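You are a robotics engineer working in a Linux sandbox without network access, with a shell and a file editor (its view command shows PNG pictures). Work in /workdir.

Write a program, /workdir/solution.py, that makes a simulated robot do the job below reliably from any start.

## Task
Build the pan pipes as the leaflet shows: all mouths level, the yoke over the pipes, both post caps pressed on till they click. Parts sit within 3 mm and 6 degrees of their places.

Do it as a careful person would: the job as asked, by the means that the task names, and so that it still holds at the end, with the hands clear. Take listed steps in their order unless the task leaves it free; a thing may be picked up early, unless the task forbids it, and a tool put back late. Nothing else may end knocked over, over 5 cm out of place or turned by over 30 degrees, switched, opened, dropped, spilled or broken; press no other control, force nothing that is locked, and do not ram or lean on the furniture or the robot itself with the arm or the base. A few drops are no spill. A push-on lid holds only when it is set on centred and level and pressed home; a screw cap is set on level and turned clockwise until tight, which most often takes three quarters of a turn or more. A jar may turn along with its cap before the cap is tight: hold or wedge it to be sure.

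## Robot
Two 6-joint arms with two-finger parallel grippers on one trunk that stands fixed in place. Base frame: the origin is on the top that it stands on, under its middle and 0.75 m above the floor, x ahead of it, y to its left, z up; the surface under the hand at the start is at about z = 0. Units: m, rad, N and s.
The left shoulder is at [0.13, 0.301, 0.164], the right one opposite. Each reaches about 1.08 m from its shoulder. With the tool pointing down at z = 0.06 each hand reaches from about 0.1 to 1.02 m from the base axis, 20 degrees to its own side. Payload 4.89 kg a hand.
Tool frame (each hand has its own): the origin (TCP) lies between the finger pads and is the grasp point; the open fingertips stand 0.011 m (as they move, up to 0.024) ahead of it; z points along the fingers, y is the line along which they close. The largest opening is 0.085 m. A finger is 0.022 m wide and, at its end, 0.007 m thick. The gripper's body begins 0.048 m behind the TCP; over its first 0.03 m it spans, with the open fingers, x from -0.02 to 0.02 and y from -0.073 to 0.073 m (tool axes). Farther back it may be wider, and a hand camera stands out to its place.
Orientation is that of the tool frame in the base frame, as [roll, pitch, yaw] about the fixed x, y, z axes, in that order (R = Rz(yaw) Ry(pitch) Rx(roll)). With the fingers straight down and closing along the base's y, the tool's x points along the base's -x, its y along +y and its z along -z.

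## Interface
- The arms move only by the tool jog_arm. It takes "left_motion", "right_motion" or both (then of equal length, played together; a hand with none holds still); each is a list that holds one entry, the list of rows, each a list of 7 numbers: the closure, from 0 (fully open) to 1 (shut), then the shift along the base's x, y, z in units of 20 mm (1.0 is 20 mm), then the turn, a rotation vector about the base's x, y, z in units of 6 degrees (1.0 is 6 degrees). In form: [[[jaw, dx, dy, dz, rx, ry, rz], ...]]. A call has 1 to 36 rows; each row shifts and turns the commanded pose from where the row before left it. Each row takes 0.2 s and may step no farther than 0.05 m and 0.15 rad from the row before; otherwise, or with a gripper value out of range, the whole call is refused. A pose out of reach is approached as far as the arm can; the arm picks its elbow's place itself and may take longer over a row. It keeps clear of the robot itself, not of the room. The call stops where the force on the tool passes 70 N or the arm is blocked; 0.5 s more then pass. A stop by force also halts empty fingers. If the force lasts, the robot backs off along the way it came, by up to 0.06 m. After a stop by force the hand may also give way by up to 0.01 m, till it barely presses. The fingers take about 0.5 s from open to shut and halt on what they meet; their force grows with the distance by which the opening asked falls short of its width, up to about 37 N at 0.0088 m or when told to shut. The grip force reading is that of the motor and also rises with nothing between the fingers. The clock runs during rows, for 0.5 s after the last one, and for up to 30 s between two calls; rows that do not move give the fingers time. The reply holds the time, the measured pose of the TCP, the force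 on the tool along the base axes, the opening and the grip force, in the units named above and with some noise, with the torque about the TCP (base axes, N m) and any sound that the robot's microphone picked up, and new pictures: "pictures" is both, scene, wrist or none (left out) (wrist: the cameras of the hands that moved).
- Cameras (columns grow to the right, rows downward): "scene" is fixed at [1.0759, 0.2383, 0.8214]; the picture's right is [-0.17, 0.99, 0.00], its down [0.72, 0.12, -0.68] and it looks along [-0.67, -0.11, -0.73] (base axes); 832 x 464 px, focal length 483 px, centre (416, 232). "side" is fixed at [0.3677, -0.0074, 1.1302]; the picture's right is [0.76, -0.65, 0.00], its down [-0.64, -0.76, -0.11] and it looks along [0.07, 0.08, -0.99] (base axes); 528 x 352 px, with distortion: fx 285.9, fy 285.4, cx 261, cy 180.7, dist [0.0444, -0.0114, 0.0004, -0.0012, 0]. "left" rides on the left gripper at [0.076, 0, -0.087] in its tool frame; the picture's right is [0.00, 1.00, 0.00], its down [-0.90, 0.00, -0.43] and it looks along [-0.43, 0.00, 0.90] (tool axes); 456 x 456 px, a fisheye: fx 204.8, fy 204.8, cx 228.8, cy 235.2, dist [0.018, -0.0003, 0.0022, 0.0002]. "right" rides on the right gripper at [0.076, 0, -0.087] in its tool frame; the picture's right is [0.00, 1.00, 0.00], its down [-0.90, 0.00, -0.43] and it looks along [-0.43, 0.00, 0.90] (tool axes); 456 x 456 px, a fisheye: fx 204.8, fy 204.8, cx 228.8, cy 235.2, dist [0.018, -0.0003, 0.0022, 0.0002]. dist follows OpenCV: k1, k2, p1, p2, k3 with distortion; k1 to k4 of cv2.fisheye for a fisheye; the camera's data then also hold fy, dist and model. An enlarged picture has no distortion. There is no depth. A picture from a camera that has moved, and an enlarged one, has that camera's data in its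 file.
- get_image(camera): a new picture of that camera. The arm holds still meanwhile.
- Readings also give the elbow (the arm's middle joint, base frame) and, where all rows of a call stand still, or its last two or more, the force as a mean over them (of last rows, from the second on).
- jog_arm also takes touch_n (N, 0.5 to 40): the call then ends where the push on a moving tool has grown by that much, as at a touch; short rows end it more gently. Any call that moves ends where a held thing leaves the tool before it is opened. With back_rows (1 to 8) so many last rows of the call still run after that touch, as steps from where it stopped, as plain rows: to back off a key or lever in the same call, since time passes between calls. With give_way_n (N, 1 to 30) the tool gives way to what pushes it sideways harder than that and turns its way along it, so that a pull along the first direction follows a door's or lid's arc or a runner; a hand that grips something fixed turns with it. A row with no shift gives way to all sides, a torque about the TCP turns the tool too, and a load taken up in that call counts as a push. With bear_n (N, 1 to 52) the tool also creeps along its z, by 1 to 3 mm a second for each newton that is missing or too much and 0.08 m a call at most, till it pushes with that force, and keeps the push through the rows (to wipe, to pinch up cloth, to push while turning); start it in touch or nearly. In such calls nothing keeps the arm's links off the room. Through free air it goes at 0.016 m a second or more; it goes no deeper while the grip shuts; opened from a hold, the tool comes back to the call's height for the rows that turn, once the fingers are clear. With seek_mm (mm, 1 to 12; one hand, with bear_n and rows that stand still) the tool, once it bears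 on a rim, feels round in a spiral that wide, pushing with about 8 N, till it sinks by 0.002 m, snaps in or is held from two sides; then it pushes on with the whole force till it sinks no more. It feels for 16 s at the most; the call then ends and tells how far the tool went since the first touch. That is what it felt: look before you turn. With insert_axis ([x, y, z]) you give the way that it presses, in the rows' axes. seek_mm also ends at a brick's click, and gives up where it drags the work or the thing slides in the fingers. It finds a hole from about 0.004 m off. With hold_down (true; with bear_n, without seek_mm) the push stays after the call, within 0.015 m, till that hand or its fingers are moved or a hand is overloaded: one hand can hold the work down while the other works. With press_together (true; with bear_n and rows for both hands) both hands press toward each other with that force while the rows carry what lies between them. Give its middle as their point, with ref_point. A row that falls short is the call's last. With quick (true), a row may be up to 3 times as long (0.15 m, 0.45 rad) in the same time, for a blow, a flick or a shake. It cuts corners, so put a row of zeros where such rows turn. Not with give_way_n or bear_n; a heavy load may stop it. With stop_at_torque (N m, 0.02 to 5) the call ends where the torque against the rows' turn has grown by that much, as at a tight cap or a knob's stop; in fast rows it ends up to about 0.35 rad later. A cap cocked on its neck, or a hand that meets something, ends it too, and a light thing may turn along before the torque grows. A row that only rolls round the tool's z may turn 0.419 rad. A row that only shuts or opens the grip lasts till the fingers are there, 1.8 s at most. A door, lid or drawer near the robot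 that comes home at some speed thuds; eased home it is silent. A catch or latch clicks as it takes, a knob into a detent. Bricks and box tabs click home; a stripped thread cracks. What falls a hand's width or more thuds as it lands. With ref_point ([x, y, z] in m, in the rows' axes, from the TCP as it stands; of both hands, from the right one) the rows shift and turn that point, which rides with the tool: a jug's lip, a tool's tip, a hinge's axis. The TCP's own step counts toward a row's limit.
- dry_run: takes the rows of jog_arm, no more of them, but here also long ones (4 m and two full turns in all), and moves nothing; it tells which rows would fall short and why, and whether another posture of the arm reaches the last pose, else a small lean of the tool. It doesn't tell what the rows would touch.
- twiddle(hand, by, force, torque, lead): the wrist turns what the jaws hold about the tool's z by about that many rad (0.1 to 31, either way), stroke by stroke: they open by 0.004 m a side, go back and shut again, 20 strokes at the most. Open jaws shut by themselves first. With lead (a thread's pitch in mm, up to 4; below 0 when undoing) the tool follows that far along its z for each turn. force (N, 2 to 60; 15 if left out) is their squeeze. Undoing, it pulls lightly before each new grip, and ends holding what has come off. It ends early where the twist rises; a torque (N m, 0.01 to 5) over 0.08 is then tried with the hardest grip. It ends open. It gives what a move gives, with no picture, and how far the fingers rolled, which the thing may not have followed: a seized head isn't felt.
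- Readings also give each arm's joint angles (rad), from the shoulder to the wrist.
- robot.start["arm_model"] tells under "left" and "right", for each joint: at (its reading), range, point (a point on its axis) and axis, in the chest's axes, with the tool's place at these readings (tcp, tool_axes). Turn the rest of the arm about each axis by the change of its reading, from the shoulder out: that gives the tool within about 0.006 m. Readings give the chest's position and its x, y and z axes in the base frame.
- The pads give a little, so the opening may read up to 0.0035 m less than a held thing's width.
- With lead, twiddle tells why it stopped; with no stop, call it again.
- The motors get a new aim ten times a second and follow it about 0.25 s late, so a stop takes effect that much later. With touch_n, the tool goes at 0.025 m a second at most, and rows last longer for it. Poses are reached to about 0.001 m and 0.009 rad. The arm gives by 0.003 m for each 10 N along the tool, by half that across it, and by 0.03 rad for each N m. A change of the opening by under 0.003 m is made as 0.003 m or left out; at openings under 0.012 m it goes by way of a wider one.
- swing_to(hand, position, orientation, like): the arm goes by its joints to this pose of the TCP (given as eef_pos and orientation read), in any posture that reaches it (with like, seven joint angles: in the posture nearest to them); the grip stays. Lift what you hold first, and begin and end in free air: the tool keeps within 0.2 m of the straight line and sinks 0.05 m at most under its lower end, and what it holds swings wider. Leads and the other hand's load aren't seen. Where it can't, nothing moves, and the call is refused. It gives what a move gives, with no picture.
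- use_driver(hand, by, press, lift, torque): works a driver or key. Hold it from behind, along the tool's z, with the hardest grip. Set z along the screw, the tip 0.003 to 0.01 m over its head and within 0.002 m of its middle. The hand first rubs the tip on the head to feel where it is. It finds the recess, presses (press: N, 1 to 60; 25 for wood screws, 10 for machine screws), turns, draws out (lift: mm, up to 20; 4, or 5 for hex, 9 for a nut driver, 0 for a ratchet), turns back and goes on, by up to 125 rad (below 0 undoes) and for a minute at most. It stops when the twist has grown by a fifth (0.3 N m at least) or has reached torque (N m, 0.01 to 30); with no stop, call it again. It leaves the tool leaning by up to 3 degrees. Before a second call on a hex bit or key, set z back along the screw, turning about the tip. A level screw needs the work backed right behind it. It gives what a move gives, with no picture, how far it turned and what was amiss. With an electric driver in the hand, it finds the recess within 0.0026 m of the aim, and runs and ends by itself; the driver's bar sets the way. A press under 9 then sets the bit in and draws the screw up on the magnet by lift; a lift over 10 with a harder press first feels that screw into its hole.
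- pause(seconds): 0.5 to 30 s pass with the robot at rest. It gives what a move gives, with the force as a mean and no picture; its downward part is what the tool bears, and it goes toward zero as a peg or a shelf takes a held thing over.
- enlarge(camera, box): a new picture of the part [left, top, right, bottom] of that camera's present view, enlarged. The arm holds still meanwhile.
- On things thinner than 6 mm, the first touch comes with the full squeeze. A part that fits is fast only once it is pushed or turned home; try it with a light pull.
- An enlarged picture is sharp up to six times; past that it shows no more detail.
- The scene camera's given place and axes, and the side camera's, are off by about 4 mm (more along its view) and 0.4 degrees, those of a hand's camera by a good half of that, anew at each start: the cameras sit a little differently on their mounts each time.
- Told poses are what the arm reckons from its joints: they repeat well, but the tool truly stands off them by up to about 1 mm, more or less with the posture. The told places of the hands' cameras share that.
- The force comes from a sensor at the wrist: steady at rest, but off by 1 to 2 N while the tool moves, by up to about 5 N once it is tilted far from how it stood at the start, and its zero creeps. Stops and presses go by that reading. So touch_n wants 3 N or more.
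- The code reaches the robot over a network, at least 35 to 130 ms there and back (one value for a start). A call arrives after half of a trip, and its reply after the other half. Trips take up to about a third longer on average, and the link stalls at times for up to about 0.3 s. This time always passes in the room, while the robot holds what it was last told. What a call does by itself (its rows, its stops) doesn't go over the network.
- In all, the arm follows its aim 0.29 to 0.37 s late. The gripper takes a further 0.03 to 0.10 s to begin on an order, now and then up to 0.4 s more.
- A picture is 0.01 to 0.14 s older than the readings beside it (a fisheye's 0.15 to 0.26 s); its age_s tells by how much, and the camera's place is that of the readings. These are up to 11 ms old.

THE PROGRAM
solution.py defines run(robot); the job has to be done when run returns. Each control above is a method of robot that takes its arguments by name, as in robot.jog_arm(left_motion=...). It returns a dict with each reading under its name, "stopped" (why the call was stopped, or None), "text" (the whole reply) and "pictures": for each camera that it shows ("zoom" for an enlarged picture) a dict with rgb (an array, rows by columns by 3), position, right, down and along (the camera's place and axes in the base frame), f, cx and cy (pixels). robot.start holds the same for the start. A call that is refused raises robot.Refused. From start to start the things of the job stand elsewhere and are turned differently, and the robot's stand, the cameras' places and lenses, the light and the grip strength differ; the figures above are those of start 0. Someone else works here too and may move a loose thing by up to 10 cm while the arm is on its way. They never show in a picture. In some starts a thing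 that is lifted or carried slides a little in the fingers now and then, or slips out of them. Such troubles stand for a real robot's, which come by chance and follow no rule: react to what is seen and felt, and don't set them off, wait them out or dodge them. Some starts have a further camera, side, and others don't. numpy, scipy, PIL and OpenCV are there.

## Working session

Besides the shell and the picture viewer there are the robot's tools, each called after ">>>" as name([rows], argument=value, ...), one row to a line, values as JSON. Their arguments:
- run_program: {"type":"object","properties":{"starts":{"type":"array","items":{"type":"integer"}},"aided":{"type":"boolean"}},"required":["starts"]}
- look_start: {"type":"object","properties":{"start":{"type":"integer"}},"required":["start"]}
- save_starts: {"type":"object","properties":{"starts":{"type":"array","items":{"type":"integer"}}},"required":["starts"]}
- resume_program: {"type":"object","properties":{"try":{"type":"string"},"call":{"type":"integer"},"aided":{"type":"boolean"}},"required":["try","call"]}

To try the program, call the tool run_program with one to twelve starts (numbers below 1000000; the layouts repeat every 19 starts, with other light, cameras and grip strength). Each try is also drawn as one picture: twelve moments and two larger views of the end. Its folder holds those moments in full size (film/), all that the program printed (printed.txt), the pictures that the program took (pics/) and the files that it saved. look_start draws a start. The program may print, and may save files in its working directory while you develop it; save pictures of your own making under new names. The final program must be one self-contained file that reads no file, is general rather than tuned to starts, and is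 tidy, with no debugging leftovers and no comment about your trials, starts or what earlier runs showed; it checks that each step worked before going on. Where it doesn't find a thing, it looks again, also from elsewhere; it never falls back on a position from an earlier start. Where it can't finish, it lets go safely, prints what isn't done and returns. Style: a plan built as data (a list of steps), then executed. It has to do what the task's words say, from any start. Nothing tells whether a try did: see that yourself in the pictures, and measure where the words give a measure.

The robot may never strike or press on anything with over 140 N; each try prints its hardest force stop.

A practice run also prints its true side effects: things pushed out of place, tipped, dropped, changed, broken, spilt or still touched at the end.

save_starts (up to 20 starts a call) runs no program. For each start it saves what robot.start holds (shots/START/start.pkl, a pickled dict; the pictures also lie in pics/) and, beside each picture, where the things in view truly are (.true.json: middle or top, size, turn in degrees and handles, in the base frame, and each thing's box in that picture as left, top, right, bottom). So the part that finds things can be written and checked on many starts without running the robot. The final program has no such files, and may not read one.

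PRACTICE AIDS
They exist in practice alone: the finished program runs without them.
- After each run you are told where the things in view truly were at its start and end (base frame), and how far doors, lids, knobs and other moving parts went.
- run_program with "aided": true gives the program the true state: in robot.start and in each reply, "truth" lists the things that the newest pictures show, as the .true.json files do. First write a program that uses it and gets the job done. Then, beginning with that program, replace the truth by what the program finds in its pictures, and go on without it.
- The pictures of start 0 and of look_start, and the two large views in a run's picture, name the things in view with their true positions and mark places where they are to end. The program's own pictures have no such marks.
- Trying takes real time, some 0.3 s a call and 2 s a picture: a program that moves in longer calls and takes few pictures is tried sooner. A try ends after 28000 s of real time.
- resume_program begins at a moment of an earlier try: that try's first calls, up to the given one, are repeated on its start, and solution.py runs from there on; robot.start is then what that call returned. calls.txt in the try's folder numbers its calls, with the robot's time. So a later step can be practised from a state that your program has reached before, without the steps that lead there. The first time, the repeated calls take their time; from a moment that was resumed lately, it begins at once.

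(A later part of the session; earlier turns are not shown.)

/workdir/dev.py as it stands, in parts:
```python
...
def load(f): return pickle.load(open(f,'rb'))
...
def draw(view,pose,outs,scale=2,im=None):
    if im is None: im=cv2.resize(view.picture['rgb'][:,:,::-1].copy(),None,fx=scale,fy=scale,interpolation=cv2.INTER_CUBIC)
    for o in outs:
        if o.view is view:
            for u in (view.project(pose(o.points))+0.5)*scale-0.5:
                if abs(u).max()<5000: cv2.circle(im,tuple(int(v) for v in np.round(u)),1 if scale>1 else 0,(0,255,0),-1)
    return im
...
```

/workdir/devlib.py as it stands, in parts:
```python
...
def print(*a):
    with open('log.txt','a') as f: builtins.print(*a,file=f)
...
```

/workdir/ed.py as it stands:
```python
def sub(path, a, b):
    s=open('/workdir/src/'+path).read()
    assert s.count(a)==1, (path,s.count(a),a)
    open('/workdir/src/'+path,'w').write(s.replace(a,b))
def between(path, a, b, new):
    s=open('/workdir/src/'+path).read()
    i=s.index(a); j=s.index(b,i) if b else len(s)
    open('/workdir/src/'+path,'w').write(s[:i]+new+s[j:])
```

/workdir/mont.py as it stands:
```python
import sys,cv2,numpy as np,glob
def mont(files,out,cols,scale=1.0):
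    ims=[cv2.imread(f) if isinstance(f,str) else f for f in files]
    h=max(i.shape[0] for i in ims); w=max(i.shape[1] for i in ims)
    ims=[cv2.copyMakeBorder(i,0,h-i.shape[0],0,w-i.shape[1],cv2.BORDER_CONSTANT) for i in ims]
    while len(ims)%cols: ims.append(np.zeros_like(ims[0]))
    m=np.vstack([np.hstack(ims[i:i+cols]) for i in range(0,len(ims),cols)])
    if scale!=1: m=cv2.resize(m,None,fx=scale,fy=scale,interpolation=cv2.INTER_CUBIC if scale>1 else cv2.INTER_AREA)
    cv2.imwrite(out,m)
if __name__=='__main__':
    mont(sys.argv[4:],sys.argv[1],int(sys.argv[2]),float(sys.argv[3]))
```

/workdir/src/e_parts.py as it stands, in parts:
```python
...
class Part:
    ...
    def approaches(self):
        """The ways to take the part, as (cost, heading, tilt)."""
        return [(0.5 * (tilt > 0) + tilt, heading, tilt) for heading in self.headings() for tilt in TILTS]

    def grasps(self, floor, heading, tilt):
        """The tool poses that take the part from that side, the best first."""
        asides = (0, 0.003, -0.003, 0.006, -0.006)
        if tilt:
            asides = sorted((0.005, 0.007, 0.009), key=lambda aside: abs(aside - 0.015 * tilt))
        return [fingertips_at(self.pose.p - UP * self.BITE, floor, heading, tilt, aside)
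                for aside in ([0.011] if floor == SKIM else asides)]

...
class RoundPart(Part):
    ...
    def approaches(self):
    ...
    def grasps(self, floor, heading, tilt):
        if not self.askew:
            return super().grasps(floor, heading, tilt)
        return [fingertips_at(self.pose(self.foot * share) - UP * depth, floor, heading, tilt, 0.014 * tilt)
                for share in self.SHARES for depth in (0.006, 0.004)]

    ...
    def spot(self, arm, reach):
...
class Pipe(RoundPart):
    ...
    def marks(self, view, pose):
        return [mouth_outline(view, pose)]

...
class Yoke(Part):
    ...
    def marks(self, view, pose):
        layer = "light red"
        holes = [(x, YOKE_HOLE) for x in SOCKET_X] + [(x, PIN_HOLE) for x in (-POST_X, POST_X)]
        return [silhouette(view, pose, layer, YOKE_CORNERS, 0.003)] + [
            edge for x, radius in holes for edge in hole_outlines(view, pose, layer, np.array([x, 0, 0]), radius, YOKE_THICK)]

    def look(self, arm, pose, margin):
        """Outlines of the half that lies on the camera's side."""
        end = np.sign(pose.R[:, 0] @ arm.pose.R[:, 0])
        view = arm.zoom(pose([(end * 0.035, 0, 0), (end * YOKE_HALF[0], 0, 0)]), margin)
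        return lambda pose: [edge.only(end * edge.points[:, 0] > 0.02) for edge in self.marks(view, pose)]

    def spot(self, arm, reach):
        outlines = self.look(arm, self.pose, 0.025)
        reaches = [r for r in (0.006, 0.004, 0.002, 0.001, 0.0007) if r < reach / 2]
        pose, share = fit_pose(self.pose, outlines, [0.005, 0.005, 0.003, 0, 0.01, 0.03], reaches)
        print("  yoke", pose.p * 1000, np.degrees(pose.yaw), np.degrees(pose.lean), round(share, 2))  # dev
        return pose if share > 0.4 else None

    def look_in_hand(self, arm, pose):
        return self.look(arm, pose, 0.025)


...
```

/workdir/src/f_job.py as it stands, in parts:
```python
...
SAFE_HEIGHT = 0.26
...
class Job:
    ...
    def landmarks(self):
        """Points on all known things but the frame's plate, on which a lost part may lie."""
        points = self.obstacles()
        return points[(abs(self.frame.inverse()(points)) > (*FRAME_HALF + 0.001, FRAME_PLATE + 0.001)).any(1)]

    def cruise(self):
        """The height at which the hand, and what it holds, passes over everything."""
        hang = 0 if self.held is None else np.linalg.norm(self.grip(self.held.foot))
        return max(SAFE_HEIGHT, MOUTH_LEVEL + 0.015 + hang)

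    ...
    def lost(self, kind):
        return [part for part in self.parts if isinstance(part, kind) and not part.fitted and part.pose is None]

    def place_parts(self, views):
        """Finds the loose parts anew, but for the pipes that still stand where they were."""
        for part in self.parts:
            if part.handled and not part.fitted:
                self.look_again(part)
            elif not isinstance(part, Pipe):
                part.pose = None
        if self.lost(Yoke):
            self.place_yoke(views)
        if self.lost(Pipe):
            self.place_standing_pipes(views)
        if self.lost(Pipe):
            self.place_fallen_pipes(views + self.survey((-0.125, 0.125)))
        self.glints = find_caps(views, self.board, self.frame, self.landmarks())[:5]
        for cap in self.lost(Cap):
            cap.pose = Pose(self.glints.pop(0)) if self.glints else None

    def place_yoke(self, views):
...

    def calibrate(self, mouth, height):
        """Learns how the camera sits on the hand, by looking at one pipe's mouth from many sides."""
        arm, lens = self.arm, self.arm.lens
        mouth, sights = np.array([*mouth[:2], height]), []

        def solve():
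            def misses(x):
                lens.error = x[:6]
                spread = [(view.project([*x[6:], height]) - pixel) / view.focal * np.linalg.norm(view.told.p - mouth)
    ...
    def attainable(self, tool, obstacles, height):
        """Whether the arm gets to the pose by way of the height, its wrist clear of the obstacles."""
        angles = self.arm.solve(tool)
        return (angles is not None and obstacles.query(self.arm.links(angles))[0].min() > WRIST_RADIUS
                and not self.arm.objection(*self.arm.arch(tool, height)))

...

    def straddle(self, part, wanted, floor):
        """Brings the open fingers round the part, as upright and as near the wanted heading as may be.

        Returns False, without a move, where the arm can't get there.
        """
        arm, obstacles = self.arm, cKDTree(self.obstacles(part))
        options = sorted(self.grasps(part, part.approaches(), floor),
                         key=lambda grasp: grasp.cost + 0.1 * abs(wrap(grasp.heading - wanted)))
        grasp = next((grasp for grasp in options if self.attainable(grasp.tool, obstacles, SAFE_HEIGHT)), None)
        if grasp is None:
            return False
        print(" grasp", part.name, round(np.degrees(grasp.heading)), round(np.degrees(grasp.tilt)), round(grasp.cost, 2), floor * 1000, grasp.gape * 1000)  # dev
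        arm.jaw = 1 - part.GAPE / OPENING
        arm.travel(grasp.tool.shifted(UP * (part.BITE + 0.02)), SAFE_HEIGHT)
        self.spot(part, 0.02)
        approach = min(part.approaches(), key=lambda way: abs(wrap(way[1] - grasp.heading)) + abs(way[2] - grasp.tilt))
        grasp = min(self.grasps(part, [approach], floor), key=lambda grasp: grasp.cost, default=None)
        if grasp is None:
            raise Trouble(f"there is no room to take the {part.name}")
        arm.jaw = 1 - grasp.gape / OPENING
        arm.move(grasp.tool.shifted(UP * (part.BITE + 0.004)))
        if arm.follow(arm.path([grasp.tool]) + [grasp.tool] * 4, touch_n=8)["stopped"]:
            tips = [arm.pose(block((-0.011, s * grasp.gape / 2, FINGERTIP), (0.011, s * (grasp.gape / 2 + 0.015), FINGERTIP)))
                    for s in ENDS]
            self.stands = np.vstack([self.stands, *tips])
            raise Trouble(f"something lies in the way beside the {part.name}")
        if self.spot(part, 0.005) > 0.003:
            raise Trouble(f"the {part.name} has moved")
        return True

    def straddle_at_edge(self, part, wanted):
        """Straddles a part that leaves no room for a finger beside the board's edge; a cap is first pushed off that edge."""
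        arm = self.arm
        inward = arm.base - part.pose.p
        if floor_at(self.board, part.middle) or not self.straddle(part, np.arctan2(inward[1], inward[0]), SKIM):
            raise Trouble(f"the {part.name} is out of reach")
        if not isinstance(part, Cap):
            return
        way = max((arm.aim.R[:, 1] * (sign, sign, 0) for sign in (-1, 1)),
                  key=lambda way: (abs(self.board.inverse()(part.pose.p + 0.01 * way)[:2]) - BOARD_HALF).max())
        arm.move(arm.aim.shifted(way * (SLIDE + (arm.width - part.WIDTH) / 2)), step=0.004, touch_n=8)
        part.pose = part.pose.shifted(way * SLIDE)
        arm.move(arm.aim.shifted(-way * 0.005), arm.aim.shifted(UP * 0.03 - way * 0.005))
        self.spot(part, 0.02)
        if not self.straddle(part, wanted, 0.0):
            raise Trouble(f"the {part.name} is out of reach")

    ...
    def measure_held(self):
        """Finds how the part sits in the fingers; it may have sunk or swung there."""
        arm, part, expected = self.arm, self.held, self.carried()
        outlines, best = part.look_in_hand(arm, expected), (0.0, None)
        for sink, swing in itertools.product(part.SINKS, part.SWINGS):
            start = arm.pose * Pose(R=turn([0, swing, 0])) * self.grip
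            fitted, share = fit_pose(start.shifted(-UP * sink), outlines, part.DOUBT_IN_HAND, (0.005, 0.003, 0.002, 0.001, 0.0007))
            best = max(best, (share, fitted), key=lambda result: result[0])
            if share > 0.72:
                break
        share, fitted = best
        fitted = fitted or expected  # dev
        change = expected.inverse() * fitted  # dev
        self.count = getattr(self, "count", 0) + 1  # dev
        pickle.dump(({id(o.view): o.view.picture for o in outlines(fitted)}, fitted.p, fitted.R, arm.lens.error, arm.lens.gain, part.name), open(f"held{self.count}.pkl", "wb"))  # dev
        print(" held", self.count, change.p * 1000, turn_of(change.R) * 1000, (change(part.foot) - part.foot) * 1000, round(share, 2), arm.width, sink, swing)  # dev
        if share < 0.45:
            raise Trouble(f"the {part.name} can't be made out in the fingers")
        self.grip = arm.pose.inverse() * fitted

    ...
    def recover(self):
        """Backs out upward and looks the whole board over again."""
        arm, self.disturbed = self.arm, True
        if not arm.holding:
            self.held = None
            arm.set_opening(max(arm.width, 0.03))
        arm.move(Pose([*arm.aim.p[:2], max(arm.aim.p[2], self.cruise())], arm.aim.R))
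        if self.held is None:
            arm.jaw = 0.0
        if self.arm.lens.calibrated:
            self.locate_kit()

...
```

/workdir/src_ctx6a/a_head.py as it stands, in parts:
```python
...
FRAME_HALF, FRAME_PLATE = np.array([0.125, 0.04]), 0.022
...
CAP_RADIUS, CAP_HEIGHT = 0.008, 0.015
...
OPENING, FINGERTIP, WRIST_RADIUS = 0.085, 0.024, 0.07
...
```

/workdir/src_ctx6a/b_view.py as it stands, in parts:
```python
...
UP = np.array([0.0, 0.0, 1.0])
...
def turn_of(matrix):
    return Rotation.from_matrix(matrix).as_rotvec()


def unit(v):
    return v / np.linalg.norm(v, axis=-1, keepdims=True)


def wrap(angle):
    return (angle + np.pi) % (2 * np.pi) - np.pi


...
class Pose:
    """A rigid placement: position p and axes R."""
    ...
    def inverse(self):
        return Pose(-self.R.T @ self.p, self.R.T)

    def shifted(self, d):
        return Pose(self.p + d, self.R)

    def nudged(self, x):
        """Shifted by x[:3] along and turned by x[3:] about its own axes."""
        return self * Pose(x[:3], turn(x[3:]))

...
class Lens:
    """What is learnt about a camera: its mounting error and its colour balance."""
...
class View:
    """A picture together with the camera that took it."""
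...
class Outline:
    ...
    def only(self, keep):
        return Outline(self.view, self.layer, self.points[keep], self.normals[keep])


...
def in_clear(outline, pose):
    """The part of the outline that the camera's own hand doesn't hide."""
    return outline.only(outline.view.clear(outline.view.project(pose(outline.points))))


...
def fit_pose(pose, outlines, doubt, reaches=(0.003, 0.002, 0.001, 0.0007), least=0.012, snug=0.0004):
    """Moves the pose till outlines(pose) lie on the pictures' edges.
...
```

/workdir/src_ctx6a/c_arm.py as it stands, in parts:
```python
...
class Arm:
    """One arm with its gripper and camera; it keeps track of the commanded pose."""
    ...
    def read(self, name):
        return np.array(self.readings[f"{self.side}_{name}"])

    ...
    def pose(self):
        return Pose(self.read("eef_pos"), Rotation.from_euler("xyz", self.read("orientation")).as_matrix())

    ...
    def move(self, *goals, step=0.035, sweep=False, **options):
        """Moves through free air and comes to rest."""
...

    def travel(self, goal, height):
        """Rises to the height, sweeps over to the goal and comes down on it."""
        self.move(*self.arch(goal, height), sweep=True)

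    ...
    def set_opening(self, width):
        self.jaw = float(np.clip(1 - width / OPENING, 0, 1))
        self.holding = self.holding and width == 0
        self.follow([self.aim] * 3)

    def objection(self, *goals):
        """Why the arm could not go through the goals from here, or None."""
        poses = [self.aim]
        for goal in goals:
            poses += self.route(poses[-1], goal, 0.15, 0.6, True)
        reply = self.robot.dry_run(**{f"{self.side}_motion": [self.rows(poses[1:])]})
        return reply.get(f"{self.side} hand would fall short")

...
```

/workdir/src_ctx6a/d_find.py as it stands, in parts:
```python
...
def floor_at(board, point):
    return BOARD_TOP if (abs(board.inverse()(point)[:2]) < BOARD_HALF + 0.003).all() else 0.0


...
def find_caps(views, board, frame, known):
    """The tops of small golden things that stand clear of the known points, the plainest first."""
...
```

```bash
cd /workdir && cat > /tmp/x.py <<'EOF'
exec(open('/workdir/dev.py').read())
ims=[]
for d,n in (('033_start65',19),('033_start65',20),('033_start68',19),('033_start68',20),('033_start67',19)):
    pics,p,R,err,gain,name=load(f'runs/{d}/held{n}.pkl'); L=Lens(); L.error=err; L.gain=gain; pose=Pose(p,R)
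    views=[View(x,L) for x in pics.values()]; view=views[0]
    tool=views[0].told*Arm.MOUNT.inverse()
    part=Yoke(); end=np.sign(pose.R[:,0]@tool.R[:,0])
    outs=lambda pose:[e.only((end*e.points[:,0]>.02)|((abs(e.points[:,1])<.01)&(end*e.points[:,0]>-.075))) for e in part.marks(view,pose)]
    res=[]
    for dz in (-.006,-.003,0,.003,.006):
      for sw in (-.1,-.05,0,.05,.1):
        f,sh=fit_pose(pose.nudged(np.array([0,0,dz,0,sw,0])),outs,part.DOUBT_IN_HAND,(0.005, 0.003, 0.002, 0.001, 0.0007))
        c=pose.inverse()*f; res.append((round(sh,2),tuple((c.p*1000).round(1)),round(turn_of(c.R)[1]*1000),f))
    res.sort(key=lambda r:-r[0])
    print(d,n,[ (float(r[0]),[float(x) for x in r[1]],r[2]) for r in res[:8]])
    f=res[0][3]
    ims.append(draw(views[0],f,outs(f),4)[300:1300,760:1060])
cv2.imwrite('/tmp/a.png',np.hstack(ims))
EOF
python3 /tmp/x.py
```

```text
033_start65 19 [(0.6, [0.1, -0.1, 1.3], 12), (0.6, [0.1, -0.1, 1.3], 13), (0.6, [0.1, -0.1, 1.3], 13), (0.6, [0.1, -0.1, 1.3], 13), (0.55, [0.5, -0.2, 1.3], 25), (0.55, [0.5, -0.2, 1.4], 26), (0.55, [0.6, -0.2, 1.4], 26), (0.49, [-0.4, -0.1, 0.1], 32)]
033_start65 20 [(0.55, [0.8, -0.1, 5.2], 62), (0.54, [0.8, -0.1, 5.2], 61), (0.53, [0.8, -0.1, 5.0], 60), (0.52, [1.4, -0.1, 5.3], 76), (0.51, [1.4, -0.1, 5.3], 76), (0.45, [-0.2, 0.0, 3.3], 90), (0.44, [-0.0, 0.1, -2.1], -12), (0.43, [-0.6, -0.2, -3.2], -43)]
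033_start68 19 [(0.66, [-0.0, -0.2, 1.4], 12), (0.66, [-0.0, -0.2, 1.4], 11), (0.65, [-0.0, -0.1, 1.4], 11), (0.65, [-0.0, -0.1, 1.4], 11), (0.6, [0.3, -0.0, 1.5], 27), (0.6, [0.3, -0.1, 1.5], 28), (0.6, [0.3, -0.1, 1.5], 28), (0.6, [0.3, -0.1, 1.6], 29)]
033_start68 20 [(0.53, [0.8, 0.0, 4.2], 57), (0.53, [0.8, 0.0, 4.3], 57), (0.52, [0.8, -0.0, 4.1], 56), (0.47, [0.0, -0.2, -1.3], -9), (0.47, [0.7, -0.1, 2.2], 41), (0.47, [0.1, -0.1, 0.9], 9), (0.47, [1.3, -0.1, 4.0], 77), (0.47, [1.3, -0.0, 4.0], 77)]
033_start67 19 [(0.6, [-0.2, -0.3, -1.4], -16), (0.6, [-0.2, -0.3, -1.4], -15), (0.6, [-0.2, -0.3, -1.3], -15), (0.59, [-0.7, -0.4, -1.7], -29), (0.58, [-0.7, -0.4, -1.7], -29), (0.56, [-0.7, -0.4, -1.6], -29), (0.49, [-0.8, -0.7, -1.3], -30), (0.48, [-0.9, -0.0, -2.8], -42)]
```

View /tmp/a.png

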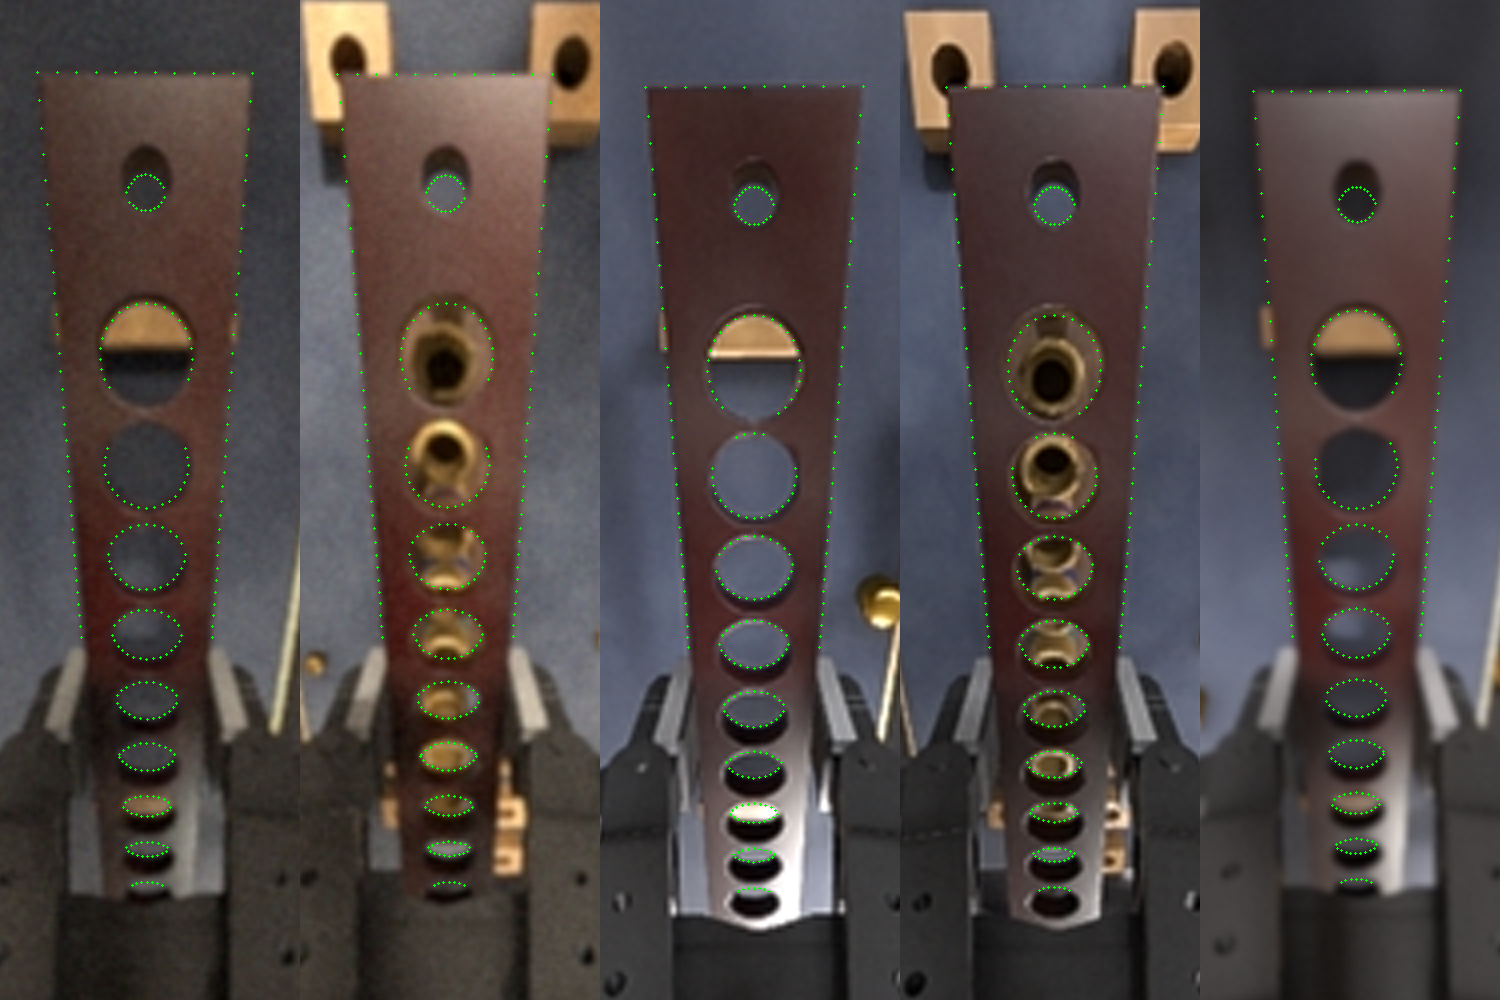

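```bash
cd /workdir && cat > /tmp/e.py <<'EOF'
exec(open('/workdir/ed.py').read())
# yoke zoom
sub('e_parts.py','outlines = self.look(arm, self.pose, 0.025)','outlines = self.look(arm, self.pose, reach + 0.007)')
sub('e_parts.py','return self.look(arm, pose, 0.025)','return self.look(arm, pose, 0.012)')
sub('f_job.py','''            best = max(best, (share, fitted), key=lambda result: result[0])
''','''            if share > best[0] + 0.03:
                best = share, fitted
''')
# cap floor
sub('d_find.py','BOARD_HALF + 0.003).all() else 0.0','BOARD_HALF + 0.004).all() else 0.0')
sub('f_job.py','''        self.glints = find_caps(views, self.board, self.frame, self.landmarks())[:5]
        for cap in self.lost(Cap):
            cap.pose = Pose(self.glints.pop(0)) if self.glints else None
''','''        self.place_caps(views)
''')
sub('f_job.py','''    def calibrate(self, mouth, height):''','''    def place_caps(self, views):
        """Lists the golden spots that may be caps, each at the height of what it stands on, and hands out the best."""
        known, self.glints = self.landmarks(), []
        contours = self.caps[1].contours(views, cKDTree(known))
        for top in find_caps(views, self.board, self.frame, known)[:5]:
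            seen, _ = fit_pose(Pose(top), lambda pose: [in_clear(edge, pose) for edge in contours(pose)],
                               [0.004, 0.004, 0.006, 0, 0, 0], (0.006, 0.004, 0.003))
            on_frame = (abs(self.frame.inverse()(seen.p)[:2]) < FRAME_HALF).all()
            self.glints.append(Pose([*seen.p[:2], CAP_HEIGHT + (FRAME_PLATE if on_frame else floor_at(self.board, seen.p))]))
        print("glints", [g.p * 1000 for g in self.glints])  # dev
        for cap in self.lost(Cap):
            cap.pose = self.glints.pop(0) if self.glints else None

    def calibrate(self, mouth, height):''')
sub('f_job.py','cap.pose = Pose(self.glints.pop(0))\n','cap.pose = self.glints.pop(0)\n')
# straddle
between('f_job.py','''    def straddle(self, part, wanted, floor):''','''        arm.jaw = 1 - grasp.gape / OPENING''','''    def best_grasp(self, part, approaches, wanted, floor):
        """The grasp that the arm can get to, as upright and as near the wanted heading as may be; or None."""
        obstacles = cKDTree(self.obstacles(part))
        options = sorted(self.grasps(part, approaches, floor),
                         key=lambda grasp: grasp.cost + 0.1 * abs(wrap(grasp.heading - wanted)))
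        return next((grasp for grasp in options if self.attainable(grasp.tool, obstacles, SAFE_HEIGHT)), None)

    def hover(self, part, wanted, floor):
        """Brings the hand over the part and looks closely; returns the grasp to go down to, or None if there is none."""
        for _ in range(3):
            rough = self.best_grasp(part, part.approaches(), wanted, floor)
            if rough is None:
                return None
            print(" grasp", part.name, round(np.degrees(rough.heading)), round(np.degrees(rough.tilt)), round(rough.cost, 2), floor * 1000, rough.gape * 1000)  # dev
            self.arm.jaw = 1 - part.GAPE / OPENING
            self.arm.travel(rough.tool.shifted(UP * (part.BITE + 0.02)), SAFE_HEIGHT)
            self.spot(part, 0.02)
            approach = min(part.approaches(), key=lambda way: abs(wrap(way[1] - rough.heading)) + abs(way[2] - rough.tilt))
            grasp = self.best_grasp(part, [approach], wanted, floor)
            if grasp is not None:
                return grasp
        return None

    def straddle(self, part, wanted, floor):
        """Brings the open fingers round the part, their tips above the floor; False where the arm can't get there."""
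        arm, grasp = self.arm, self.hover(part, wanted, floor)
        if grasp is None:
            return False
''')
# rise
sub('c_arm.py','''    def travel(self, goal, height):''','''    def rise(self, height):
        """Lifts the hand to the height: straight up, or slanting off the base where the arm is in its own way."""
        top, outward = self.aim.shifted(UP * max(height - self.aim.p[2], 0)), unit((self.aim.p - self.base) * [1, 1, 0])
        goals = [top.shifted(outward * distance) for distance in (0, 0.02, 0.04, 0.06)]
        self.move(next((goal for goal in goals if not self.objection(goal)), top))

    def travel(self, goal, height):''')
sub('f_job.py','''        arm = self.arm
        arm.move(Pose([*arm.aim.p[:2], max(arm.aim.p[2], SAFE_HEIGHT + 0.06)], arm.aim.R))
        arm.set_opening(OPENING)
''','''        self.arm.rise(SAFE_HEIGHT + 0.06)
        self.arm.set_opening(OPENING)
''')
sub('f_job.py','''        arm.move(Pose([*arm.aim.p[:2], max(arm.aim.p[2], self.cruise())], arm.aim.R))
''','''        arm.rise(self.cruise())
''')
EOF
python3 /tmp/e.py && ./build.sh dev/t2.py
```

```text
(no output)
```

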